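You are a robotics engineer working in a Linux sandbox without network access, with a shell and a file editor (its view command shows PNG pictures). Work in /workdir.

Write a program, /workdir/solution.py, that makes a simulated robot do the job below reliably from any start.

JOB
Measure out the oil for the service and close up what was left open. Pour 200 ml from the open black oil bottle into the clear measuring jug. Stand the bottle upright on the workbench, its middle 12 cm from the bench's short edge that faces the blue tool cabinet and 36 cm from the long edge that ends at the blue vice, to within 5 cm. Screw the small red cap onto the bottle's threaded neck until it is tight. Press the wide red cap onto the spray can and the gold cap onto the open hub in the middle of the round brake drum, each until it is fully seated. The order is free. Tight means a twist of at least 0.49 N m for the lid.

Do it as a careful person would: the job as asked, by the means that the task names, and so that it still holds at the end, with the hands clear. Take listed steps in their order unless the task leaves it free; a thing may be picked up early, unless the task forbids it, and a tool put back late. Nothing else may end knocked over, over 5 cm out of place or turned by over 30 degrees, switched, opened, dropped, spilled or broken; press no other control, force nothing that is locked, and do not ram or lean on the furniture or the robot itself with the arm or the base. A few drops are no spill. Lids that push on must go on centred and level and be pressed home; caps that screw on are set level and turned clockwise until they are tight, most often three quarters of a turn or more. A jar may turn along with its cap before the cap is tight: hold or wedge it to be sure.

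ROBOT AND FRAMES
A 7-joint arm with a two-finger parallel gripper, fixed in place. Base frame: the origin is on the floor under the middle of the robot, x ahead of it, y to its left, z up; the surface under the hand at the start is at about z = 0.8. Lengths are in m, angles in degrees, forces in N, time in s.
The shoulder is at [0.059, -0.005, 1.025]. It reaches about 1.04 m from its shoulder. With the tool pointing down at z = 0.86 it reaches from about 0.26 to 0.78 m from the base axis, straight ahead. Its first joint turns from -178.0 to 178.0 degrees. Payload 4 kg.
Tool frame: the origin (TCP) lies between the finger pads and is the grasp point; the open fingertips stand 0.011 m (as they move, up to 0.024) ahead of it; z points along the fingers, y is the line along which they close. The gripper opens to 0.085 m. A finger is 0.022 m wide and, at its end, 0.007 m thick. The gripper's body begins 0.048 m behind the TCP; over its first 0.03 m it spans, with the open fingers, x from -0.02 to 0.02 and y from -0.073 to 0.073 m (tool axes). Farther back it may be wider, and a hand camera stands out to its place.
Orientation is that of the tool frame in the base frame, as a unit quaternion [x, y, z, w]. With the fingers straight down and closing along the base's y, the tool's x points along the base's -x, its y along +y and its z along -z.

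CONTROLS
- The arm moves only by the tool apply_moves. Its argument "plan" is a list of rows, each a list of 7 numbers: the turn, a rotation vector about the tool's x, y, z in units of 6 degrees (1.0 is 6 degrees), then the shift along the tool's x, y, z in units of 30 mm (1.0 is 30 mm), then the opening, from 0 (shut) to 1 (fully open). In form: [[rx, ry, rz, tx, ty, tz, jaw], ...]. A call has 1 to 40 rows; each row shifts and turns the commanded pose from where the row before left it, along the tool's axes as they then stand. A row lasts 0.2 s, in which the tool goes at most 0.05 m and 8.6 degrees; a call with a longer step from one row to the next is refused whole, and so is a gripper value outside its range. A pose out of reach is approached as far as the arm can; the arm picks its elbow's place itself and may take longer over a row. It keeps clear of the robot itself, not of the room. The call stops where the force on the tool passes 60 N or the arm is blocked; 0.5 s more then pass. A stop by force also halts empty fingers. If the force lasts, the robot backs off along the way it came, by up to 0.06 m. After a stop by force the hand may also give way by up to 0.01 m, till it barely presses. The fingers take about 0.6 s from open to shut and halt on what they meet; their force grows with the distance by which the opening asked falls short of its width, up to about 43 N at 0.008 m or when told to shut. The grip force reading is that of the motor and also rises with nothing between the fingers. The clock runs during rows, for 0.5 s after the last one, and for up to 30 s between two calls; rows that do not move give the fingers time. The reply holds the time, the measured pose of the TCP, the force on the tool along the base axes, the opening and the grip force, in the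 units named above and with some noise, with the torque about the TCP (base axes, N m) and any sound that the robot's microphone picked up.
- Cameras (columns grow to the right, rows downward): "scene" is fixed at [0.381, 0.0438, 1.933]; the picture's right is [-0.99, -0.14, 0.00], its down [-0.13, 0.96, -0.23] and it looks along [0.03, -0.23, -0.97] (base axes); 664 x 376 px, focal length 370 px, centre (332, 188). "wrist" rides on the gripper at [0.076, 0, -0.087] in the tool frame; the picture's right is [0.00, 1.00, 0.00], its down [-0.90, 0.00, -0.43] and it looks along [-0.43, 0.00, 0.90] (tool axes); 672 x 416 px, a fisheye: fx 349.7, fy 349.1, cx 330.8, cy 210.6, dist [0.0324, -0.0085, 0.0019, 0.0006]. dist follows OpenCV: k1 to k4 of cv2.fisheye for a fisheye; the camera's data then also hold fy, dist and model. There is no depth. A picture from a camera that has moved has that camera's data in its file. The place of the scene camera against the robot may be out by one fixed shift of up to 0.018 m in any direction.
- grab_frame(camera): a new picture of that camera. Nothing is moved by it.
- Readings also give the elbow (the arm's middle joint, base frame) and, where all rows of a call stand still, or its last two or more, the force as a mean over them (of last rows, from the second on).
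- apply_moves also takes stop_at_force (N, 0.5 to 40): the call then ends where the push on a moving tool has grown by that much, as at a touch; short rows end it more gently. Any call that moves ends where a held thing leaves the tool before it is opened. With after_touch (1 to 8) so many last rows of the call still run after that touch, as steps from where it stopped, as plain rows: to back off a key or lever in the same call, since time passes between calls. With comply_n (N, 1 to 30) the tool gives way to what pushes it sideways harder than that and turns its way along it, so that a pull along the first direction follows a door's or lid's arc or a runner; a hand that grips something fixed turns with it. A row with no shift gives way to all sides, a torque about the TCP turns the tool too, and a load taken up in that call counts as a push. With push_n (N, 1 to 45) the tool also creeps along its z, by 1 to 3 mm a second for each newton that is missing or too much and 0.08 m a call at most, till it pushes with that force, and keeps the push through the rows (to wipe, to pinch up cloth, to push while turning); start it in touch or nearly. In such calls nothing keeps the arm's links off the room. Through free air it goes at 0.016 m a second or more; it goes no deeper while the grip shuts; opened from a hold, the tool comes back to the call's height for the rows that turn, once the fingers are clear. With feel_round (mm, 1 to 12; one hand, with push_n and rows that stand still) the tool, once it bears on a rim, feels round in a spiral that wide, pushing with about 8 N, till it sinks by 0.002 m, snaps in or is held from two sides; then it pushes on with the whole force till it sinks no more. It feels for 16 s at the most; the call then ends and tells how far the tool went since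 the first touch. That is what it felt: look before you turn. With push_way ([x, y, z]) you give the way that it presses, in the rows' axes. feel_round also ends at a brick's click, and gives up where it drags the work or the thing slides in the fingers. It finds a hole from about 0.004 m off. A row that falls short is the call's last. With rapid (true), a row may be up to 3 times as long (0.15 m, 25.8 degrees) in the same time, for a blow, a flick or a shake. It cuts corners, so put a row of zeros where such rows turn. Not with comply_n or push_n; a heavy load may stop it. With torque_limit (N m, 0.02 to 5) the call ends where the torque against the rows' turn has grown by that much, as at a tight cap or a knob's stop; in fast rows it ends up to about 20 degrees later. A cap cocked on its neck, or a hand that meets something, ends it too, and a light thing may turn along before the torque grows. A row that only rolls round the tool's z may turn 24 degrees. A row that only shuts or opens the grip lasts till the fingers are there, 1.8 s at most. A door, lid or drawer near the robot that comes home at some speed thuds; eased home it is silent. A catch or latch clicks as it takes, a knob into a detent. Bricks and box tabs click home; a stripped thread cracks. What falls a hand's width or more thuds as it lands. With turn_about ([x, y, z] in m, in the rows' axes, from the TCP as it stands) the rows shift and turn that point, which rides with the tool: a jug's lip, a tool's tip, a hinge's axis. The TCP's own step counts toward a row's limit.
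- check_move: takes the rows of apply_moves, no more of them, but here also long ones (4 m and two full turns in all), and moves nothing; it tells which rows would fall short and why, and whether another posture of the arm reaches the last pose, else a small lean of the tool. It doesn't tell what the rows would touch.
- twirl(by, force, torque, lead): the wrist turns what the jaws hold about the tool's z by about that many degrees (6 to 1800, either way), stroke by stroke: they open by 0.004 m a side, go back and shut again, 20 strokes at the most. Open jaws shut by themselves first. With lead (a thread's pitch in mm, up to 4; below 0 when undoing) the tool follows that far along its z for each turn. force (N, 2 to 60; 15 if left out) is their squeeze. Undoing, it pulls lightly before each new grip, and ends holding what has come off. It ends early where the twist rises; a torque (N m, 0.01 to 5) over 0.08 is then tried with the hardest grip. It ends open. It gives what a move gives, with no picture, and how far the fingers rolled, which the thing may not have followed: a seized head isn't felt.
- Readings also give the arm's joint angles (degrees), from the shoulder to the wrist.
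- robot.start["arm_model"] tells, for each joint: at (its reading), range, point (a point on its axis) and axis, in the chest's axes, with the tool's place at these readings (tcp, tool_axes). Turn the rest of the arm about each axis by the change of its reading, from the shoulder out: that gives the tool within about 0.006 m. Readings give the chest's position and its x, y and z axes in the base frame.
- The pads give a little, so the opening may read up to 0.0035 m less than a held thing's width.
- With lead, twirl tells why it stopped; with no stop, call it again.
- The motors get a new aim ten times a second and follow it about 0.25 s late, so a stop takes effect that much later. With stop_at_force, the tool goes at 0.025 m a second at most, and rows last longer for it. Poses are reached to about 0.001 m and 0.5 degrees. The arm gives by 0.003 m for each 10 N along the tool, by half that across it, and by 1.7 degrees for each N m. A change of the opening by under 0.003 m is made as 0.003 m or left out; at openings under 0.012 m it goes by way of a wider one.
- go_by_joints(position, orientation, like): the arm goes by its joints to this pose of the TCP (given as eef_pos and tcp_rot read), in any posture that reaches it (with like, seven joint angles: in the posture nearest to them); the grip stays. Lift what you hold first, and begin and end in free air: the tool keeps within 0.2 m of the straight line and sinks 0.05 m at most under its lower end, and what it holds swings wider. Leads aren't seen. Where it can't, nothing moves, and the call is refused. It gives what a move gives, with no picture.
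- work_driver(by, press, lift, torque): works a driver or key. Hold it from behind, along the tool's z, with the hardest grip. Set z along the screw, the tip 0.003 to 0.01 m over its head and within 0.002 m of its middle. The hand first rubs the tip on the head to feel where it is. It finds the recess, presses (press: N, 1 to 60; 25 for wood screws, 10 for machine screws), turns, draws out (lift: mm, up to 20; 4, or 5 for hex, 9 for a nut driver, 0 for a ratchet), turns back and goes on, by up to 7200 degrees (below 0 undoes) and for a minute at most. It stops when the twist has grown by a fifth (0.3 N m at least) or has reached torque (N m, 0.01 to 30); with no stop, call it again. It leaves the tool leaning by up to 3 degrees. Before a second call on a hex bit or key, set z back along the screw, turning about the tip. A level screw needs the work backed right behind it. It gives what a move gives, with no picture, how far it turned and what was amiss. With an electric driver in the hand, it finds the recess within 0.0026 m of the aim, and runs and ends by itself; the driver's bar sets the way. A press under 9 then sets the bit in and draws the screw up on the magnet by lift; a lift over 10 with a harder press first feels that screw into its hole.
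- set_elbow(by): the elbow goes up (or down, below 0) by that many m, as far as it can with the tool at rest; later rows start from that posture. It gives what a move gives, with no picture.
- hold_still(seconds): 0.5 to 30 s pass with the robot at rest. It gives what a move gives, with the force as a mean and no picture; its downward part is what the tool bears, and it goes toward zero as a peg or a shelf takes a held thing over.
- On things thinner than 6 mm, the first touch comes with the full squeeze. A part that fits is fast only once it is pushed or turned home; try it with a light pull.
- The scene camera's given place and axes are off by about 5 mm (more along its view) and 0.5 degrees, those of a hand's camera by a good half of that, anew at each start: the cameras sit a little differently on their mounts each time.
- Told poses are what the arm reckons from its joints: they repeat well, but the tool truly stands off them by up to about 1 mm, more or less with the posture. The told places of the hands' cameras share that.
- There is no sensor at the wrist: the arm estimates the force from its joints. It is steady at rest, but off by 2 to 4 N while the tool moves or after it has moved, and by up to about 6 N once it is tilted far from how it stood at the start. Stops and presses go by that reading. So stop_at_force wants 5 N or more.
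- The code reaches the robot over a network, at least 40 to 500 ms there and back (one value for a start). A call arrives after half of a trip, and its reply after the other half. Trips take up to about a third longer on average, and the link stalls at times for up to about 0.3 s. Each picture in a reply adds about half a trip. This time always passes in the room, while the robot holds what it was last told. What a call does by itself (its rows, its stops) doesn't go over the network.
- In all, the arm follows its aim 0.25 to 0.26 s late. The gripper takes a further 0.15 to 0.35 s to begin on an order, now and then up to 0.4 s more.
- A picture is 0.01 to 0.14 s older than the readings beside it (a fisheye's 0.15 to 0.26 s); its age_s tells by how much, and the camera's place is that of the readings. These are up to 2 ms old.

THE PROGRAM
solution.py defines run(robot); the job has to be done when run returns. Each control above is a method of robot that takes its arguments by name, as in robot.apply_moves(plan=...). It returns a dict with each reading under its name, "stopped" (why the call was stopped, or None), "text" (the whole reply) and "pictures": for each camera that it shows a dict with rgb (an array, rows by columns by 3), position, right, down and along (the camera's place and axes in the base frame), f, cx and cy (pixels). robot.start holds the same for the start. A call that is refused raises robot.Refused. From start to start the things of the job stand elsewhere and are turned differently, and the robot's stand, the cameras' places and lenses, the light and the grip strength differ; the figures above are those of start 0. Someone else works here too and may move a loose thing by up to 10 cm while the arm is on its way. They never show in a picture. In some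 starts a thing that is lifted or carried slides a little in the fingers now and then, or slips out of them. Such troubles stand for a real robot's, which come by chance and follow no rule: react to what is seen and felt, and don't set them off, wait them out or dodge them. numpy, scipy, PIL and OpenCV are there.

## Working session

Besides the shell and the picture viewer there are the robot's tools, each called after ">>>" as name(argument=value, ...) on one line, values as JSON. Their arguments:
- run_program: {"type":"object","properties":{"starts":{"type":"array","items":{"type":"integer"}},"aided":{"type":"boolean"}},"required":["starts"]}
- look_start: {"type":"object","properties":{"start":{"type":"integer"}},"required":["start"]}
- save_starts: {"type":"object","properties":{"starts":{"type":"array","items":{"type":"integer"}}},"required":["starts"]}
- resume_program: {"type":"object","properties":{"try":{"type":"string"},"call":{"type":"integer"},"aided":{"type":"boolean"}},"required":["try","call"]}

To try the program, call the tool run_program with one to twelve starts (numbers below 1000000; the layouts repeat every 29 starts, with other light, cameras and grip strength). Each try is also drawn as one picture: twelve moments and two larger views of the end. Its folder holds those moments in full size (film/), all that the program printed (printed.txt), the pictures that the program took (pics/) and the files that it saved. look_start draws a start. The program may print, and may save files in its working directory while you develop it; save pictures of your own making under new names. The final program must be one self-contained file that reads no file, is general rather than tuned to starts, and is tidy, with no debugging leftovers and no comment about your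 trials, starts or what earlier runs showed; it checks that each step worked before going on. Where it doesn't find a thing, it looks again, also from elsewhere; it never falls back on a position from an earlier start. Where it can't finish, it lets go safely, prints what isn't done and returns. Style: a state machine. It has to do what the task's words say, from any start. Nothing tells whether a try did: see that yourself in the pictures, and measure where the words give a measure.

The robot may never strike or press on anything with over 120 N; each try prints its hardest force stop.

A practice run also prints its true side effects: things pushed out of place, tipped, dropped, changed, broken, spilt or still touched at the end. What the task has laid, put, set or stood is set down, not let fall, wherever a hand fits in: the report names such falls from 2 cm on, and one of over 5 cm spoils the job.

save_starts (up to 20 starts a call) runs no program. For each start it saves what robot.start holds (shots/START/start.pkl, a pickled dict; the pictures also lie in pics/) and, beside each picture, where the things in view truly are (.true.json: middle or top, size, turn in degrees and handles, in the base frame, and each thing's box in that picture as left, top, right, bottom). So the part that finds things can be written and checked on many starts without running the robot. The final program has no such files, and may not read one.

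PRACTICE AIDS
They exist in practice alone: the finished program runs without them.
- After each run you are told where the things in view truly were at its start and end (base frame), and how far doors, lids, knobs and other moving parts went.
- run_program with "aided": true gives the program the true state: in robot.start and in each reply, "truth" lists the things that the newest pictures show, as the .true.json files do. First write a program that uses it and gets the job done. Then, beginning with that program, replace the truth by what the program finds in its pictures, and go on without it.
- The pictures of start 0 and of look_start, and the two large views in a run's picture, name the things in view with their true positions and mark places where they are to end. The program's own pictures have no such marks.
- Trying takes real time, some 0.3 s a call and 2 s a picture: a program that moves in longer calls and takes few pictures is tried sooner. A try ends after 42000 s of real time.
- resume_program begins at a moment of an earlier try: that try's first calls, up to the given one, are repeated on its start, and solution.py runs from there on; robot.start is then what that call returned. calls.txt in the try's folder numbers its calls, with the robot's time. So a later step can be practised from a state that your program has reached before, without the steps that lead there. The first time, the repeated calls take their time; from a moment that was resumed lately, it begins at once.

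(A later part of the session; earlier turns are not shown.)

```bash
cd /workdir; cat dev/p3_view.py dev/p4_find.py
```

```text
# ------------------------------------------------------------------------------------------------------ vision

CAMERA_AT = np.array([0.0761, 0.0, -0.0865])
CAMERA_SLANT = 25.5
CAMERA_AXES = np.array([[0.0, 1, 0], [-1, 0, 0], [0, 0, 1]]) @ turn([0, 1, 0], CAMERA_SLANT)


def camera_pose(place, azimuth, lean):
    """The tool's pose that puts the hand's camera at a place, looking down and by lean toward the azimuth."""
    rot = leaning(azimuth, lean + CAMERA_SLANT)
    return place - rot @ CAMERA_AT, rot


def fingertip(width):
    """How far the fingertips stand ahead of the TCP at this opening."""
    return 0.0247 - 0.057 * (1 - np.sqrt(1 - ((width / 2 - 0.0053) / 0.057) ** 2))


def sample(image, uv):
    """The picture's values at these pixels (an array of any shape by 2)."""
    flat = np.nan_to_num(uv).astype(np.float32).reshape(-1, uv.shape[-2], 2)
    values = cv2.remap(image, flat, None, cv2.INTER_LINEAR, borderMode=cv2.BORDER_CONSTANT)
    return values.reshape(uv.shape[:-1] + image.shape[2:])


def ramp(value, low, high):
    return np.clip((value - low) / (high - low), 0, 1)


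class Grid:
    """A square map of the bench's plane: rows follow y, columns follow x."""

    def __init__(self, centre, half, cell):
        count = int(round(half / cell))
        self.cell, self.size = cell, 2 * count + 1
        self.corner = np.asarray(centre[:2], float) - count * cell

    def points(self, height):
        y, x = np.mgrid[:self.size, :self.size] * self.cell
        return np.stack([x + self.corner[0], y + self.corner[1], np.full(x.shape, BENCH_Z + height)], -1)

    def read(self, values, xy):
        index = (xy - self.corner) / self.cell
        return ndimage.map_coordinates(values, [index[..., 1], index[..., 0]], order=1, mode="nearest")

    def peak(self, values):
        row, column = np.unravel_index(np.argmax(values), values.shape)
        return self.corner + self.cell * np.array([column, row]), float(values[row, column])


class Lens:
    """The hand camera's fisheye model, in the camera's axes."""

    def __init__(self, picture):
        self.focal = np.array([picture["f"], picture["fy"]])
        self.centre = np.array([picture["cx"], picture["cy"]])
        self.bend = np.array([*picture["dist"][::-1], 1.0])
        self.shape = picture["rgb"].shape[:2]

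    def pixel(self, points):
        off = np.hypot(points[..., 0], points[..., 1]) + 1e-12
        angle = np.arctan2(off, points[..., 2])
        return points[..., :2] * (angle * np.polyval(self.bend, angle ** 2) / off)[..., None] * self.focal + self.centre

    def ray(self, pixels):
        flat = (np.asarray(pixels, float) - self.centre) / self.focal
        angle = bent = np.linalg.norm(flat, axis=-1, keepdims=True) + 1e-12
        for _ in range(6):
            angle = bent / np.polyval(self.bend, angle ** 2)
        return np.concatenate([flat * np.sin(angle) / bent, np.cos(angle)], -1)


def hand_mask(shape, width):
    """Where a picture is free of the fingers at this opening."""
    mask = np.ones(shape, np.uint8)
    shut = 1 - width / 0.085
    left = np.array([[-9, 425], [-9, 375], [40, 325], [120, 322], [180, 250], [222, 250], [226, 312], [198, 392],
                     [255, 392], [340, 398], [340, 425]], float)
    left[2:8] += shut * np.array([[95, -20], [115, -25], [122, -15], [116, -15], [116, -15], [140, 0]])
    cv2.fillPoly(mask, [np.int32(left), np.int32(np.column_stack([664 - left[:, 0], left[:, 1]]))], 0)
    mask[-40:, -12:] = 0
    return cv2.erode(mask, cv2.getStructuringElement(cv2.MORPH_ELLIPSE, (25, 25)), borderValue=1).astype(np.float32)


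def edge_map(colours):
    """Edges as two channels, cos and sin of twice the normal's angle, each times the edge's distinctness."""
    gx, gy = (cv2.Sobel(colours, -1, *way, scale=0.125) for way in ((1, 0), (0, 1)))
    xx, yy, xy = (gx * gx).sum(2), (gy * gy).sum(2), (gx * gy).sum(2)
    strength = np.sqrt(xx + yy) + 1e-6
    scale = strength * (2 * cv2.GaussianBlur(strength, (0, 0), 3) + 0.012)
    return np.dstack([xx - yy, 2 * xy]) / scale[..., None]


class View:
    """A picture of the hand's camera, with the camera's pose corrected by the mount's error."""

    def __init__(self, picture, width=0.085, mount=np.zeros(6)):
        self.lens = Lens(picture)
        self.rgb = picture["rgb"].astype(np.float32)
        self.free = hand_mask(self.lens.shape, width)
        self.told = np.array(picture["position"]), np.array([picture["right"], picture["down"], picture["along"]])
        self.correct(mount)
        mix = np.float32([[1, -1, 0], [0, 1, -1], [1 / 3, 1 / 3, 1 / 3]])
        self.colours = np.log(cv2.GaussianBlur(self.rgb, (0, 0), 0.7) + 10) @ mix.T
        self.edges = edge_map(self.colours)
        self.maps = {}

    def correct(self, mount):
        place, axes = self.told
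        self.place = place + mount[:3] @ axes
        self.axes = Rotation.from_rotvec(mount[3:]).as_matrix() @ Rotation.from_matrix(axes).as_matrix()

    def balance(self, tint):
        """Sorts the pixels into colour classes, relative to the bench, whose tint is given."""
        red, yellow = (self.colours[..., :2] - tint).transpose(2, 0, 1)
        red = np.where((self.rgb[..., 0] > 243) & (self.rgb[..., 2] < 240), np.maximum(red, 0), red)
        light = self.colours[..., 2]
        off = np.hypot(cv2.GaussianBlur(red, (0, 0), 1.5), cv2.GaussianBlur(yellow, (0, 0), 1.5))
        benchlike = light[(off < 0.03) & (self.free > 0) & (light > 4.3)]
        light = light - (np.median(benchlike) if len(benchlike) > 2000 else 5.2)
        self.maps = {
            "red": ramp(red, 0.15, 0.35),
            "rust": ramp(red, 0.05, 0.15) * ramp(red, 0.5, 0.35) * ramp(light, -0.8, -0.5),
            "gold": ramp(yellow - red, 0.08, 0.22) * ramp(light, -0.7, -0.4),
            "oil": ramp(yellow, 0.05, 0.12) * ramp(light, -0.15, -0.35),
            "blue": ramp(-yellow, 0.2, 0.35),
            "dark": ramp(light, -0.45, -0.85),
            "bench": ramp(off, 0.07, 0.035) * ramp(light, -0.7, -0.45) * ramp(light, 0.4, 0.25)}

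    def hide(self, shape, pose, margin=9):
        """Takes the pixels that a thing covers out of use."""
        for _, hull in shape.hulls(self, pose):
            hull = np.int32(np.clip(hull, -2000, 2000))
            cv2.fillPoly(self.free, [hull], 0)
            cv2.polylines(self.free, [hull], True, 0, 2 * margin)

    def pixel(self, points):
        return self.lens.pixel((points - self.place) @ self.axes.T)

    def ray(self, pixels):
        return self.lens.ray(pixels) @ self.axes


def bench_tint(views):
    """The commonest tint among the light pixels of views that mostly show the bench."""
    tints = np.concatenate([cv2.GaussianBlur(view.colours, (0, 0), 2)[40:240:4, 130:540:4].reshape(-1, 3)
                            for view in views])
    tints = tints[tints[:, 2] > np.median(tints[:, 2]) - 0.3, :2]
    tint = np.median(tints, 0)
    for _ in range(10):
        tint = tints[np.linalg.norm(tints - tint, axis=1) < 0.025].mean(0)
    return tint


def find_mount(views):
    """The error of the camera's mount (shift, turn), from features that several views have in common."""
    sift = cv2.SIFT_create(1200, contrastThreshold=0.008, enable_precise_upscale=True)
    features = []
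    for view in views:
        points, codes = sift.detectAndCompute(view.rgb.mean(2).astype(np.uint8), view.free.astype(np.uint8))
        features.append((view.lens.ray([point.pt for point in points]), codes))
    matches = []
    for i, j in zip(*np.triu_indices(len(views), 1)):
        if np.linalg.norm(views[i].place - views[j].place) > 0.04:
            for best, second in cv2.BFMatcher().knnMatch(features[i][1], features[j][1], k=2):
                if best.distance < 0.8 * second.distance:
                    matches.append((i, j, *features[i][0][best.queryIdx], *features[j][0][best.trainIdx]))
    matches = np.array(matches)

    def misses(mount):
        """By what angle the two rays of each match miss each other, and the height at which they pass."""
        for view in views:
            view.correct(mount)
        places, axes = np.array([view.place for view in views]), np.array([view.axes for view in views])
        i, j = matches[:, :2].astype(int).T
        a, b = np.einsum("nk,nkl->nl", matches[:, 2:5], axes[i]), np.einsum("nk,nkl->nl", matches[:, 5:], axes[j])
        base, normal = places[j] - places[i], np.cross(a, b)
        depth = (np.cross(base, b) * normal).sum(1) / (normal ** 2).sum(1)
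        miss = (base * unit(normal)).sum(1) / np.abs(depth)
        return miss, (places[i, 2] + depth * a[:, 2] - BENCH_Z) * np.linalg.norm(normal, axis=1) / np.abs(depth)

    matches = matches[np.abs(misses(np.zeros(6))[0]) < 0.025]
    spread = np.array([0.003] * 3 + [0.005] * 3)
    mount = np.zeros(6)
    for tolerance, flat in ((0.004, 0), (0.0015, 0.012), (0.001, 0.005), (0.001, 0.003)):
        on_bench = np.abs(misses(mount)[1]) < flat

        def errors(x):
            miss, height = misses(x * spread)
            return np.concatenate([miss / tolerance, height[on_bench] / tolerance, x])

        mount = optimize.least_squares(errors, mount / spread, loss="cauchy").x * spread
    return mount


def ring(radius, height, count=48):
    return circle(radius, count) + height * UP


def oblong(length, width, corner, height, middle=0.0):
    """A level rectangle with round corners."""
    points = circle(corner, 32) @ turn(UP, 360 / 64)
    return points + np.sign(points) * [length / 2 - corner, width / 2 - corner, 0] + [middle, 0, height]


def lathed(*profile):
    return np.concatenate([ring(radius, height) for radius, height in profile])


class Shape:
    """The looks of a thing, about the middle of its foot.

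    parts are convex clouds of points; rims are closed edges that show from above; cues are what singles it out
    on the bench: (map, height, inner radius, outer radius, weight); sure is the least fit that is believed.
    """

    def __init__(self, sure, height, parts, rims=(), cues=(), colour=None):
        self.sure, self.height = sure, height
        self.parts, self.rims, self.cues, self.colour = parts, list(rims), cues, colour
        self.radius = max((np.abs(part[:, 1]).max() for part in parts), default=0)

    def hulls(self, view, pose):
        pixels = [view.pixel(part @ pose[1].T + pose[0]).astype(np.float32) for part in self.parts]
        corners = [cv2.convexHull(uv, returnPoints=False)[:, 0] for uv in pixels]
        return [(part[i], uv[i]) for part, uv, i in zip(self.parts, pixels, corners)]

    def outline(self, view, pose):
        """Points along the edges: where they are, their normals in the picture, which are contour, which are seen."""
        hulls = self.hulls(view, pose)
        found = []
        for k, loop in enumerate([hull[0] for hull in hulls] + self.rims):
            loop = np.concatenate([loop, loop[:1]])
            steps = np.linalg.norm(np.diff(view.pixel(loop @ pose[1].T + pose[0]), axis=0), axis=1)
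            way = np.concatenate([[0], np.cumsum(steps)])
            marks = np.linspace(0, way[-1], int(np.clip(way[-1] / 4, 16, 100)), endpoint=False)
            points, ahead, behind = (np.stack([np.interp(marks + shift, way, c, period=way[-1]) for c in loop.T], 1)
                                     for shift in (0, 1.5, -1.5))
            uv, a, b = (view.pixel(x @ pose[1].T + pose[0]) for x in (points, ahead, behind))
            outer = np.ones(len(uv), bool)
            for j, (_, other) in enumerate(hulls):
                if j != k < len(hulls):
                    outer &= [cv2.pointPolygonTest(other, point, False) < 0 for point in uv.tolist()]
            normals = unit((a - b) @ [[0, -1], [1, 0]] + 1e-9)
            seen = sample(view.free, uv[None])[0] > 0.99
            found.append([part[outer] for part in (points, normals, np.full(len(uv), k < len(hulls)), seen)])
        return [np.concatenate(part) for part in zip(*found)]


SHAPES = {
    "small cap": Shape(
        0.7, 0.022, [lathed((0.0197, 0), (0.0197, 0.0195), (0.0185, 0.021))], [],
        [("red", 0.012, 0, 0.018, 1), ("red", 0.012, 0.03, 0.038, -2), ("edge", 0.018, 0.018, 0.023, 0.5)], "red"),
    "wide cap": Shape(
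        0.7, 0.046, [lathed((0.0322, 0), (0.0317, 0.042), (0.0287, 0.045))], [],
        [("red", 0.023, 0.018, 0.032, 1), ("red", 0.023, 0.056, 0.066, -1), ("edge", 0.04, 0.03, 0.036, 0.5)], "red"),
    "gold cap": Shape(
        0.58, 0.03, [lathed((0.024, 0), (0.028, 0.0095), (0.028, 0.012), (0.022, 0.0272), (0.01, 0.03))], [],
        [("gold", 0.012, 0, 0.028, 1.5), ("gold", 0.012, 0.04, 0.05, -1.5), ("edge", 0.012, 0.026, 0.031, 0.5)],
        "gold"),
    "drum": Shape(
        0.4, 0.068, [lathed((0.0933, 0), (0.0933, 0.0076), (0.0866, 0.0465), (0.0851, 0.0485))],
        [ring(0.0291, 0.0677), ring(0.0237, 0.0677)],
        [("rust", 0.048, 0.068, 0.082, 1), ("rust", 0.048, 0, 0.04, -1), ("edge", 0.048, 0.083, 0.089, 0.5)]),
    "can": Shape(
        0.3, 0.161, [lathed((0.0323, 0), (0.0321, 0.1265), (0.0245, 0.1426), (0.016, 0.149))],
        [ring(0.0319, 0.1265), ring(0.016, 0.149)],
        [("edge", 0.127, 0.029, 0.035, 1), ("edge", 0.149, 0.013, 0.019, 0.5), ("red", 0.004, 0.026, 0.035, 0.6),
         ("red", 0.04, 0, 0.028, -0.5), ("bench", 0.127, 0, 0.028, -0.5), ("dark", 0.127, 0, 0.028, -0.5),
         ("red", 0.127, 0, 0.028, -0.5)]),
    "jug": Shape(
        0.26, 0.145, [lathed((0.0507, 0.002), (0.056, 0.14), (0.0592, 0.144))],
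        [ring(0.0592, 0.144), ring(0.0478, 0.0044)],
        [("edge", 0.144, 0.056, 0.062, 1.5), ("edge", 0.004, 0.045, 0.052, 1.5), ("dark", 0.127, 0, 0.04, -0.5),
         ("red", 0.127, 0, 0.04, -1)]),
    "bottle": Shape(
        0.55, 0.223,
        [np.concatenate([oblong(0.1095, 0.046, 0.0186, 0), oblong(0.1175, 0.054, 0.0186, 0.008),
                         oblong(0.1175, 0.054, 0.0186, 0.147), oblong(0.1017, 0.0524, 0.0242, 0.1626),
                         ring(0.0185, 0.194)]), lathed((0.0165, 0.194), (0.0165, 0.21))], [],
        [("dark", 0.16, 0, 0.026, 0.6), ("dark", 0.2, 0, 0.016, 0.4), ("bench", 0.012, 0, 0.026, -0.5),
         ("bench", 0.09, 0, 0.026, -0.5), ("dark", 0.16, 0.075, 0.09, -0.6), ("dark", 0.012, 0.075, 0.09, -0.3)],
        "dark"),
    "handle": Shape(
        0.1, 0.145, [np.concatenate([oblong(0.035, 0.017, 0.002, h, 0.078) for h in (0.124, 0.131)]),
                     np.concatenate([oblong(0.011, 0.017, 0.002, h, 0.0955) for h in (0.031, 0.124)])],
        [np.array([[-0.0713 + 0.0203 * abs(k), 0.03 * k, 0.144] for k in (-1, 0, 1, 0)])]),
    "vice": Shape(
        0.55, 0.125, [np.concatenate([oblong(0.13, 0.17, 0.022, h) for h in (0, 0.014)]),
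                     np.concatenate([oblong(0.054, 0.142, 0.003, h, 0.0565) for h in (0.082, 0.125)])], [],
        [("blue", 0.04, 0, 0.05, 1), ("blue", 0.0, 0.1, 0.14, -1), ("blue", 0.127, 0, 0.05, 0.3)], "blue"),
    "corner": Shape(0.3, 0, [], [np.outer(np.abs(np.linspace(-0.6, 0.6, 61)), way) for way in ((-1, 0, 0), (0, -1, 0))]),
}

# The rim of each cap's top, which shows from close by.
TOP_RIMS = {"gold cap": ring(0.022, 0.0272), "wide cap": ring(0.03, 0.0445), "small cap": ring(0.019, 0.0205)}


def resting(name, middle, tilt, yaw):
    """The pose of a thing that stands (tilt 0), lies with its top toward the yaw (90) or stands on its top (180)."""
    half, rot = SHAPES[name].height / 2, turn(UP, yaw) @ turn([0, 1, 0], tilt)
    return at(middle, SHAPES[name].radius if tilt == 90 else half) - half * rot[:, 2], rot


def tilt_of(pose):
    """The tilt of the resting pose that is nearest to this one."""
    return 90 * round(np.degrees(np.arccos(np.clip(pose[1][2, 2], -1, 1))) / 90)


class Chart:
    """Views laid over one another on level planes, where what lies at a plane's height comes out sharp."""

    def __init__(self, views, centre, half):
        self.views, self.grid = views, Grid(centre, half, 0.003)
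        self.pixels = {}

    def layer(self, kind, height):
        """The sum of a map over the views, and the number of views that see each cell."""
        if height not in self.pixels:
            points = self.grid.points(height).astype(np.float32)
            self.pixels[height] = [view.pixel(points) for view in self.views]
        total = count = 0
        for view, uv in zip(self.views, self.pixels[height]):
            free = cv2.erode(sample(view.free, uv), np.ones((3, 3)))
            if kind == "edge":
                total = total + edge_map(sample(view.colours, uv)) * free[..., None]
            else:
                total = total + sample(view.maps[kind], uv) * free
            count = count + free
        return total, count

    def response(self, cues):
        score = 0
        for kind, height, inner, outer, weight in cues:
            offsets = Grid((0, 0), outer, self.grid.cell).points(0)
            radius, angle = np.hypot(offsets[..., 0], offsets[..., 1]), np.arctan2(offsets[..., 1], offsets[..., 0])
            kernel = np.float32((radius >= inner) & (radius <= outer))
            kernel /= kernel.sum()
            total, count = self.layer(kind, height)
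            if kind == "edge":
                total = sum(cv2.filter2D(total[..., k], -1, kernel * wave(2 * angle))
                            for k, wave in enumerate((np.cos, np.sin)))
            else:
                total = cv2.filter2D(total, -1, kernel)
            score = score + weight * total / np.maximum(cv2.filter2D(count, -1, kernel), min(1.5, len(self.views) * 0.7))
        return score

    def candidates(self, shape, allowed, count=4):
        """The likeliest places of a thing, with their scores."""
        xy = self.grid.points(0)[..., :2]
        score = np.where(allowed(xy), self.response(shape.cues), -9)
        for _ in range(count):
            place, value = self.grid.peak(score)
            score[np.linalg.norm(xy - place, axis=-1) < 0.045] = -9
            yield place, value


def fit(shape, views, pose, spread, rounds=5, frame=LEVEL):
    """Moves a pose (foot, axes) until the shape's edges lie on those of the views. Gives the pose and how well.

    spread tells how far the pose may be off along and about the axes of frame.
    """
    random = np.random.default_rng(0)
    outlines = [shape.outline(view, pose) for view in views]
    whole = np.mean([len(seen) for *_, seen in outlines])
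    evidence = max(sum(seen.sum() for *_, seen in outlines), (0.45 if len(views) == 1 else 1.2) * whole)
    outlines = [[part[seen] for part in parts] for *parts, seen in outlines]
    pivot = shape.height / 2 * UP

    def moved(changes):
        rot = Rotation.from_rotvec(changes[:, 3:] @ frame.T, degrees=True).as_matrix() @ pose[1]
        return pose[0] + changes[:, :3] @ frame.T + pose[1] @ pivot - rot @ pivot, rot

    def scores(changes):
        p, rot = moved(changes)
        total = np.zeros(len(changes))
        for view, (points, normals, contour) in zip(views, outlines):
            if len(points):
                uv = view.pixel(p[:, None] + points @ rot.transpose(0, 2, 1))
                wave = np.stack([normals[:, 0] ** 2 - normals[:, 1] ** 2, 2 * normals.prod(1)], 1)
                total += (sample(view.edges, uv) * wave).sum((1, 2))
                if shape.colour:
                    inside, outside = (sample(view.maps[shape.colour], uv + side * normals) for side in (-3, 3))
                    total += 0.5 * (inside - outside) @ contour
        return total / evidence

    best = np.zeros(6)
    changes = random.uniform(-1, 1, (300, 6)) * spread
    for _ in range(rounds):
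        changes[0] = best
        values = scores(changes)
        elite = changes[np.argsort(-values)[:10]]
        best = elite[0]
        changes = best + random.normal(0, 0.45, (100, 10)) @ (elite - elite.mean(0))
    p, rot = moved(best[None])
    return (p[0], rot[0]), float(values.max())


def level_spread(shift, spin=0.0):
    return np.array([shift, shift, 0, 0, 0, spin])


def best_fit(shape, views, poses, spread, frame=LEVEL):
    """The best fit from several first guesses."""
    pose = max((fit(shape, views, pose, spread, 3, frame) for pose in poses), key=lambda result: result[1])[0]
    return fit(shape, views, fit(shape, views, pose, spread / 2, 5, frame)[0], spread / 5, 5, frame)


def locate(name, chart, allowed):
    """Where a thing stands upright within the allowed area: (pose, how well it fits)."""
    found = []
    for place, likely in chart.candidates(SHAPES[name], allowed):
        yaws, spread = {"vice": (azimuth_of(-place) + np.arange(-75, 76, 25), level_spread(0.035, 14)),
                        "bottle": (range(0, 180, 30), level_spread(0.02, 17))}.get(name, ([0], level_spread(0.007)))
        pose, quality = best_fit(SHAPES[name], chart.views, [(at(place, 0), turn(UP, yaw)) for yaw in yaws], spread)
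        quality *= bool(allowed(pose[0][:2]))
        found.append((quality + 0.5 * likely, pose, quality))
    return max(found, key=lambda result: result[0])[1:]


JUG_FLOOR = 0.0031


def jug_radius(height):
    return 0.0466 + 0.072 * height


def jug_millilitres(level):
    return 1e6 * np.pi / (3 * 0.072) * (jug_radius(level) ** 3 - jug_radius(JUG_FLOOR) ** 3)


def read_oil(view, jug):
    """The millilitres in the jug, from where the oil ends on its far wall, or None if that can't be made out."""
    heights = np.arange(0, 0.075, 0.0002)
    ways = np.array([heading(azimuth_of(jug - view.place) + aside) for aside in range(-50, 51, 2)])
    uv = view.pixel(jug + jug_radius(heights)[:, None, None] * ways + heights[:, None, None] * UP)
    uv = uv[:, sample(view.free, uv[:250]).min(0) > 0.99]
    if uv.shape[1] < 15:
        return None
    oil = sample(view.maps["oil"], uv).mean(1)
    ending = np.convolve(oil, np.repeat([-1, 1], 25) / 25, "same")[25:-25]
    rough = 25 + int(np.argmax(ending))
    if ending.max() < 0.3:
        return 0.0 if oil[:50].mean() < 0.2 else None
    rise = ndimage.gaussian_filter1d(sample(view.rgb, uv)[..., 2], 3, axis=0, order=1)[rough - 15:rough + 20]
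    return jug_millilitres(np.median(heights[rough - 15 + np.argmax(rise, 0)]))
```

```bash
cd /workdir; cat dev/p5_eye.py; cat dev/x_log.py dev/plan29.py dev/dry.py
```

```text
# What takes up room around each thing's foot: (x, y of one end, x, y of the other, radius, height).
BULK = {
    "small cap": [(0, 0, 0, 0, 0.02, 0.022)],
    "wide cap": [(0, 0, 0, 0, 0.033, 0.046)],
    "gold cap": [(0, 0, 0, 0, 0.028, 0.03)],
    "drum": [(0, 0, 0, 0, 0.094, 0.049), (0, 0, 0, 0, 0.068, 0.068)],
    "can": [(0, 0, 0, 0, 0.033, 0.145), (0, 0, 0, 0, 0.015, 0.161)],
    "jug": [(0, 0, 0, 0, 0.06, 0.145), (-0.06, 0, 0.09, 0, 0.013, 0.145)],
    "bottle": [(-0.032, 0, 0.032, 0, 0.029, 0.175), (0, 0, 0, 0, 0.022, 0.226)],
    "vice": [(0, -0.02, 0, 0.02, 0.065, 0.015), (-0.04, -0.06, -0.04, 0.06, 0.025, 0.015),
             (0.04, -0.06, 0.04, 0.06, 0.025, 0.015), (-0.045, -0.02, -0.045, 0.02, 0.02, 0.07),
             (-0.02, 0, 0.09, 0, 0.042, 0.1), (0.057, -0.05, 0.057, 0.05, 0.035, 0.127),
             (0.13, -0.07, 0.13, 0.07, 0.015, 0.1)],
}
LOOSE = ("drum", "bottle", "jug", "can", "wide cap", "gold cap", "small cap")
CLUTTER_HEIGHT = 0.08
# The camera's places for a survey: distance from the base axis, azimuth from the bench's middle, height, lean.
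SURVEY = ((0.43, -22, 0.55, -18), (0.43, 22, 0.55, -18), (0.53, 24, 0.52, -3), (0.66, 15, 0.5, 4),
          (0.66, -15, 0.5, 4), (0.53, -24, 0.52, -3))


class Eye:
    """Takes pictures, and keeps track of where the things are and of what the hand holds."""

    def __init__(self, robot, arm, room):
        self.robot, self.arm, self.room = robot, arm, room
        self.lens = Lens(robot.start["pictures"]["wrist"])
        scene = robot.start["pictures"]["scene"]
        place, along = np.array(scene["position"]), np.array(scene["along"])
        self.middle = place + along * (BENCH_Z - place[2]) / along[2]
        self.mount, self.tint, self.corner = np.zeros(6), None, None
        self.bare = None
        self.things, self.held = {}, {}
        self.upset = set()

    def place_of(self, name):
        if name not in self.things:
            raise Trouble("the %s has not been found" % name)
        return self.things[name][0]

    def note(self, name, pose):
        self.things[name] = pose
        foot, rot = pose
        if tilt_of(pose):
            shape = SHAPES[name]
            middle = (foot + rot[:, 2] * shape.height / 2)[:2]
            self.room.put(name, (middle, middle, np.hypot(shape.radius, shape.height / 2), 2 * shape.radius))
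            return
        self.room.put(name, *[((foot + rot @ [x0, y0, 0])[:2], (foot + rot @ [x1, y1, 0])[:2], radius,
                               foot[2] - BENCH_Z + height) for x0, y0, x1, y1, radius, height in BULK[name]])

    def forget(self, name):
        self.things.pop(name, None)
        self.room.things.pop(name, None)

    def snap(self):
        """A new view, taken at rest."""
        self.arm.wait()
        view = View(self.robot.grab_frame(camera="wrist")["pictures"]["wrist"], self.arm.width, self.mount)
        if self.tint is not None:
            view.balance(self.tint)
        return view

    def past_load(self, view):
        for name, pose in self.held.items():
            view.hide(SHAPES[name], chain(self.arm.pose, pose))
        return view

    def refit_load(self, name, view):
        """How the load sits in the hand (its pose in the tool frame), seeing that it may have slid on the pads."""
        tool, held, shape = self.arm.pose, self.held[name], SHAPES[name]
        parts, rims = shape.parts, [TOP_RIMS[name]] if name in TOP_RIMS else []
        if name == "wide cap":
            squeeze = LEVEL + ((self.arm.width - 0.002) / 0.0634 - 1) * np.outer(held[1][1], held[1][1])
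            parts, rims = [parts[0] @ squeeze], [rims[0] @ squeeze]
        shape = Shape(shape.sure, shape.height, parts, rims, colour=None if name == "gold cap" else shape.colour)
        free, view.free = view.free, np.ones_like(view.free)
        slide = 0.011 if name == "bottle" else 0.006
        guesses = [chain(tool, (held[0] + slide * way[[0, 2, 1]], held[1])) for way in (np.zeros(3), *circle(1, 6))]
        found = []
        for spin in (0.5, 7):
            spread = np.array([slide, 0.001, slide, 0.3, spin, 0])
            found.append(best_fit(shape, [view], guesses, spread, tool[1]))
        view.free = free
        pose, quality = found[found[1][1] > 1.1 * found[0][1]]
        return chain(undo(tool), pose) if quality > 0.75 * shape.sure else held

    def on_bench(self, xy, margin=0.0):
        inside = ((xy - self.corner[0][:2]) @ self.corner[1][:2, :2] < -margin).all(-1)
        return inside & (np.linalg.norm(xy, axis=-1) < 1.08)

    def vacant(self, xy, name):
        """Where on the bench a thing might stand, given the others."""
        room = Room()
        room.things = {other: self.room.things[other] for other, pose in self.things.items()
                       if pose[0][2] < BENCH_Z + 0.05}
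        points = np.concatenate([xy, np.full(xy.shape[:-1] + (1,), BENCH_Z + 0.012)], -1)
        return self.on_bench(xy, 0.012) & (room.gap(points[..., None, :], 0, (name, "bench")) > 0.012)

    def survey(self, names, swing=0.0):
        """Looks over the whole bench from above and notes where these things are. Gives those that it missed."""
        if self.corner is None:
            self.room.put("unknown", (self.middle[:2], self.middle[:2], 2.0, 0.225))
        views = []
        for reach, aside, height, lean in SURVEY:
            choices = [(out, down, inward, roll) for out in (0, 0.06) for down in (0, 0.07) for inward in (0, 0.5)
                       for roll in (0, 25, -25)]
            poses = []
            for out, down, inward, roll in choices:
                azimuth = azimuth_of(self.middle) + swing + aside * (1 - inward)
                place = at((reach + out) * heading(azimuth), height - down)
                poses.append([camera_pose(place, azimuth + roll, lean - 90 * out)])
            self.arm.reach(poses, np.abs(choices) @ [8, 8, 2, 0.02])
            views.append(self.snap())
        if self.corner is None:
            views.append(View(self.robot.start["pictures"]["wrist"]))
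            self.mount, self.tint = find_mount(views), bench_tint(views)
            for view in views:
                view.correct(self.mount)
                view.balance(self.tint)
        chart = Chart(views, 0.6 * heading(azimuth_of(self.middle)), 0.6)
        if self.corner is None:
            self.find_bench(chart)
            self.room.things.pop("unknown")
        known = dict(self.things)
        for name in names:
            self.forget(name)
        for name in names:
            pose, quality = locate(name, chart, lambda xy: self.vacant(xy, name))
            if quality > SHAPES[name].sure:
                self.note(name, self.with_handle(views, pose) if name == "jug" else pose)
        missed = [name for name in names if name not in self.things]
        for name in set(missed) & set(known):
            self.note(name, known[name])
        self.map_clutter(chart)
        return missed

    def find_bench(self, chart):
        """Finds the vice, then the two edges that meet at it. The corner's x axis points out over the short edge."""
        vice, quality = locate("vice", chart, lambda xy: np.linalg.norm(xy, axis=-1) < 0.9)
        guess = vice[0] + vice[1] @ [0.065, 0.11, 0], vice[1]
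        corner, sharp = best_fit(SHAPES["corner"], chart.views, [guess], level_spread(0.03, 3))
        if quality < SHAPES["vice"].sure or sharp < SHAPES["corner"].sure:
            raise Trouble("the bench's corner with the vice was not found")
        self.corner = corner
        self.note("vice", fit(SHAPES["vice"], chart.views, (vice[0], corner[1]), level_spread(0.004))[0])

    @staticmethod
    def with_handle(views, jug):
        poses = [(jug[0], turn(UP, yaw)) for yaw in range(0, 360, 30)]
        return best_fit(SHAPES["handle"], views, poses, level_spread(0, 16))[0]

    def map_clutter(self, chart):
        """Whatever is neither bench nor flat blue cloth nor a known thing is taken as something to keep clear of."""
        for view in chart.views:
            for name, pose in self.things.items():
                view.hide(SHAPES[name], pose, 5)
        (bench, count), (cloth, _) = chart.layer("bench", 0.012), chart.layer("blue", 0.012)
        xy = chart.grid.points(0)[..., :2]
        odd = (bench + cloth < 0.25 * count) & self.on_bench(xy, 0.02)
        odd = cv2.morphologyEx(np.uint8(odd), cv2.MORPH_OPEN, np.ones((7, 7)))
        distance = (ndimage.distance_transform_edt(1 - odd) - ndimage.distance_transform_edt(odd)) * chart.grid.cell
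        self.room.layers = [(chart.grid, distance, CLUTTER_HEIGHT)] if odd.any() else []
        self.bare = chart.grid, ndimage.distance_transform_edt(cloth < 0.5 * count + 0.1) * chart.grid.cell

    def free_places(self):
        """The roomiest places on the bare bench within easy reach."""
        grid, bare = self.bare
        points = grid.points(0.02)
        xy, reach = points[..., :2], np.linalg.norm(points[..., :2], axis=-1)
        room = np.minimum(bare, self.room.gap(points[..., None, :], 0, ("bench",)))
        room = np.where(self.on_bench(xy, 0.08) & (reach > 0.35) & (reach < 0.68), room, -1)
        for _ in range(4):
            place = grid.peak(room)[0]
            room[np.linalg.norm(xy - place, axis=-1) < 0.08] = -1
            yield at(place, 0)

    def spot(self, name, *views):
        """Finds a thing at or near its last known place. Gives how far it has moved, or None."""
        shape, before = SHAPES[name], self.things[name]
        pose, quality = best_fit(shape, views, [before], level_spread(0.006, 6 * (name == "bottle" or tilt_of(before) == 90)))
        other, better = locate(name, Chart(views, before[0], 0.22),
                               lambda xy: self.vacant(xy, name) & (np.linalg.norm(xy - before[0][:2], axis=-1) < 0.15))
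        if better > quality + 0.05:
            pose, quality = (self.with_handle(views, other) if name == "jug" else other), better
        if quality < shape.sure:
            return None
        self.note(name, pose)
        return apart(pose[0], before[0])

    def follow_others(self, name, view):
        """Finds anew the other things that should show in a view and don't. Tells whether any has moved."""
        moved = []
        for other, pose in list(self.things.items()):
            shape, top = SHAPES[other], pose[0] + SHAPES[other].height / 2 * UP
            if other in LOOSE and other != name and shape.outline(view, pose)[3].mean() > 0.75 \
                    and not self.blocked(self.arm.pose, top, (other,)) \
                    and fit(shape, [view], pose, level_spread(0.004), 3)[1] < 0.65 * shape.sure:
                moved.append(self.spot(other, view) or 0)
        return max(moved, default=0) > 0.008

    def sighting(self, target, rot, pixel, tcp_z):
        """The tool's pose with these axes and at this height from which a point shows at a pixel."""
        ray = rot @ CAMERA_AXES.T @ self.lens.ray(pixel)
        lens = rot @ CAMERA_AT
        return target + ray * (tcp_z + lens[2] - target[2]) / min(ray[2], -0.05) - lens, rot

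    def blocked(self, pose, target, skip):
        """Whether something stands between the camera and a point."""
        sight = np.linspace(pose[0] + pose[1] @ CAMERA_AT, target, 12)[:-1]
        return bool(self.room.gap(sight, 0.02, skip) < 0)

    def face(self, name, distance, steep, aside=0.0):
        """Takes the empty hand to where it has a good view of a thing, and gives that view."""
        foot = self.place_of(name)
        target = foot + SHAPES[name].height / 2 * self.things[name][1][:, 2]
        choices = [(swing, lift) for swing in range(-150, 181, 30) for lift in (0, 15, 30) if steep + lift <= 100]
        poses, costs = [], []
        for swing, lift in choices:
            azimuth, lean = azimuth_of(foot) + swing, 90 - steep - lift
            poses.append([camera_pose(target - distance * leaning(azimuth, lean)[:, 2], azimuth, lean - 8)])
            costs.append(abs(swing - aside) / 90 + lift / 20 + 5 * self.blocked(poses[-1][0], target, (name,)))
        self.arm.reach(poses, costs, least=0.03, wanted=0.07)
        return self.snap()

    def look_at(self, name):
        """Goes and finds a thing anew, if need be from several sides."""
        for distance, aside in ((0.33, 0), (0.4, 50), (0.45, -50)):
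            view = self.face(name, distance, 70, aside)
            if self.spot(name, view) is not None:
                self.follow_others(name, view)
                return self.things[name]
        raise Trouble("the %s is not where it was" % name)




# ---- dev logging (not part of the final program)
import os, pickle, sys, time
_LOG=open('log.txt','w'); _N=[0]; _TRUTH=[None]; _JOB=[None]
def log(*a):
    t=_JOB[0].arm.reply['time'] if _JOB[0] else 0
    print('%6.1f'%t,*a,file=_LOG,flush=True)
def _key(t):
    n=t['name']
    if n=='lid': return 'small cap' if max(t['size'])<0.055 else 'wide cap'
    return {'grease cap':'gold cap','motor oil bottle':'bottle','measuring jug':'jug','penetrating oil can':'can','brake drum':'drum','mower cylinder head':'head'}.get(n)
_SEEN={}; TORQUE=True
def _true(name):
    t=(_TRUTH[0] or {}).get(name)
    if t is None: return None
    c=np.array(t['centre'])
    return c-0.015*heading(t['yaw']) if name=='jug' else c
class _Robot:
    def __init__(s,r): s.r=r; s.start=r.start; s.Refused=r.Refused; s.n=0
    def __getattr__(s,k):
        f=getattr(s.r,k)
        def g(**kw):
            s.n+=1
            try: r=f(**kw)
            except s.r.Refused as e: log('   REFUSED',k,str(e)[:150]); raise
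            extra=[l for l in r['text'].split('\n') if l.split(':')[0].strip() not in ('time','eef_pos','tcp_rot','force','torque','gripper_width','grasp_force','joint angles','elbow','chest position','chest axes','mean force','',"joints allow a turn about the tool's z of",'stops so far') and k!='grab_frame']
            opt={a:b for a,b in kw.items() if a in('push_n','feel_round','stop_at_force')}
            if r.get('stopped') or any('heard' in l for l in extra) or 'push_n' in opt:
                log('   #%d'%s.n,k,opt,r['eef_pos'],'F',r['force'],'w',r['gripper_width'],'|'.join(extra)[:260])
            if r.get('truth'):
                _TRUTH[0]={_key(t):t for t in r['truth'] if _key(t)}
                for n,t in _TRUTH[0].items():
                    held=_JOB[0] and n in _JOB[0].eye.held
                    if n in _SEEN and not held and not _SEEN[n][2] and np.linalg.norm(np.array(t['centre'])-_SEEN[n][0])>0.004: log('   MOVED',n,_SEEN[n][0],'(t=%.1f)'%_SEEN[n][1],'->',t['centre'],'yaw',t['yaw'],'tilt',t['tilt'])
                    _SEEN[n]=(t['centre'],_JOB[0].arm.reply['time'],held)
            if TORQUE and k=='apply_moves' and len(kw['plan'])==2 and kw['plan'][0][2]: log('      roll',round(kw['plan'][0][2]*6,1),'az %.1f'%facing(Rotation.from_quat(r['tcp_rot']).as_matrix()),'T',r['torque'],'F',r['force'],r['eef_pos'])
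            s.last=r
            return r
        return g
def _snap(self,_f=Eye.snap):
    v=_f(self); r=self.robot.last; _N[0]+=1; who=sys._getframe(1).f_code.co_name
    pickle.dump({'pic':r['pictures']['wrist'],'p':self.arm.p,'R':self.arm.rot,'w':self.arm.width,'truth':_TRUTH[0] if r.get('truth') else None,'mount':self.mount,'tint':self.tint,'things':dict(self.things),'held':dict(self.held),'who':who,'corner':self.corner},open('v%02d.pkl'%_N[0],'wb'))
    for n,pose in self.held.items():
        t=(_TRUTH[0] or {}).get(n)
        if t:
            p,R=chain(self.arm.pose,pose); log('   held',n,'err(tool)',(1e3*(np.array(t['centre'])-p-R[:,2]*{'bottle':.1115,'small cap':.011,'wide cap':.023,'gold cap':.015,'can':.081}[n])@self.arm.rot).round(1),'tilt',t['tilt'],'model %.1f'%np.degrees(np.arccos(min(1,R[2,2]))),'w',self.arm.width)
    return v
Eye.snap=_snap
_Q=[]
def best_fit(*a,_f=best_fit):
    r=_f(*a); _Q.append(r[1]); return r
def _spot(self,name,*views,_f=Eye.spot):
    _Q.clear(); r=_f(self,name,*views); t=_true(name)
    log('  v%02d spot'%_N[0],name,'moved',None if r is None else round(r*1e3,1),'q',np.round(_Q[:5],2),'err',(1e3*(self.things[name][0]-t)[:2]).round(1) if t is not None else '')
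    return r
Eye.spot=_spot
def _survey(self,names,*a,_f=Eye.survey):
    _f(self,names,*a); log('  survey',{n:self.things[n][0][:2].round(3).tolist() if n in self.things else None for n in names})
Eye.survey=_survey
def _refit(self,name,view,_f=Eye.refit_load):
    b=self.held[name]; _f(self,name,view); a=self.held[name]
    if a is not b: log('  refit',name,(1e3*(a[0]-b[0])).round(1),round(angle_between(a[1],b[1]),1))
Eye.refit_load=_refit
def _follow(self,poses,*a,_f=Arm.follow,**k):
    r=_f(self,poses,*a,**k)
    if not r and not self.reply['stopped']: log('   SHORT',(1e3*(self.p-poses[-1][0])).round(1),round(angle_between(self.rot,poses[-1][1]),1),self.reply['joint angles'],self.reply['text'][-200:].replace('\n','|'))
    return r
Arm.follow=_follow
def read_oil(*a,_f=read_oil):
    r=_f(*a); log('  v%02d OIL'%_N[0],r); return r
def _wrap(name,show=False):
    f=getattr(Job,name)
    def g(self,*a,**k):
        if not show: log('#%d'%self.robot.n,name,self.duty)
        try: r=f(self,*a,**k)
        except Trouble as e:
            if not show: log('TROUBLE',e)
            raise
        if show: log('    ',name,np.round([x for x in a if isinstance(x,(int,float))],2),'tilt %.1f'%self.tilt if name=='meter' else '','->',np.round(r,2) if r is not None else '','w',self.arm.width,self.arm.reply['grasp_force'],'z',self.arm.p[2])
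        return r
    g.__name__=name; setattr(Job,name,g)
for _n in 'survey choose take_cap set_cap press_cap check_cap take_bottle measure pour stand_bottle run_down wedge recover finish inspect shift right_cap'.split():
    if hasattr(Job,_n): _wrap(_n)
for _n in 'meter twist tighten holds set_down'.split(): _wrap(_n,True)
def run(robot):
    t=time.time(); job=_JOB[0]=Job(_Robot(robot))
    try: job.run()
    finally: log('end: calls',job.robot.n,'real %.0f s'%(time.time()-t),'cpu %.0f'%time.process_time())
# dry planning over all layouts with truth instead of vision
from lib import *
loadlib(globals(),['x_truth.py'])
class TrueEye(Eye):
    def survey(s,names,swing=0):
        T=s.T; Rb=turn(UP,T['yaw']); s.corner=at(T['corner'],0),Rb; s.note('vice',(at(T['B'](.2545,.43),0),Rb))
        T['jug']=T['jugbox']-0.015*heading(T['jug_yaw'])[:2]
        for n in names:
            k=n.split()[0]; s.note(n,(at(T[k],0),turn(UP,T.get(k+'_yaw',0))))
        g=Grid(0.6*heading(azimuth_of(s.middle)),0.6,0.003); xy=g.points(0)[...,:2]; b=(xy-T['B'](0,0))@Rb[:2,:2]
        d=np.minimum(np.linalg.norm(xy-T['head'],axis=-1)-0.068,np.hypot(np.maximum(0,b[...,0]+0.36),np.maximum(0,0.1-b[...,1])))
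        s.room.layers=[(g,d,CLUTTER_HEIGHT)]
        s.arm.reach([[camera_pose(at(0.53*heading(azimuth_of(s.middle)-24),0.52),azimuth_of(s.middle)-24,-3)]])
    def snap(s): return None
    def past_load(s,v): return v
    def refit_load(s,*a): pass
    def spot(s,*a): return 0.0
read_oil=lambda *a: LV.pop(0)
def best_fit(sh,v,g,sp): return (g[0][0],j.eye.things['bottle'][1]@turn(UP,37)),1
Job.holds=lambda *a:None
Job.tighten=lambda s:(s.arm.roll([2]*22),True)[1]
Job.meter=lambda s,*a:(30 if s.tilt>88 else 0,0)
def _press(s,*a,**k): s.sounds='snap'
Arm.press=_press
_touch=Arm.touch
def touch(s,p,f): _touch(s,p,f); return f==7
Arm.touch=touch
_reach=Arm.reach
def reach(s,paths,costs=0.0,upright=None,**k):
    nm=sys._getframe(1).f_code.co_name
    if nm in('face','survey'): return _reach(s,paths,costs,upright,**k)
    o=s.options(paths,**k); t=time.time(); i=_reach(s,paths,costs,upright,**k); c=min(x[0] for x in o if x[1]==i)
    if nm=='take' and sys._getframe(2).f_code.co_name=='shift': nm='SHIFT'
    R=paths[i][-1][1]; print('%s %d/%.1f/%.0f'%(nm[:5],len(o),c,np.degrees(np.arccos(-np.clip(R[2,2],-1,1)))),end='|'); return i
Arm.reach=reach
for i in map(int,sys.argv[1:]):
    LV=[0,200]; rb=Dry(i,Kinematics); j=Job(rb); j.eye=TrueEye(rb,j.arm,j.room); j.eye.T=layout(i); t=time.time(); print(i,end=' ')
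    j.run(); print(' %.0fs'%(time.time()-t))
from lib import *
import os
loadlib(globals(),['x_truth.py',sys.argv[1]])
i=int(sys.argv[2]); _l=layout; layout=lambda k=None:_l(i)
os.chdir('/tmp'); run(Dry(i,Kinematics))
```

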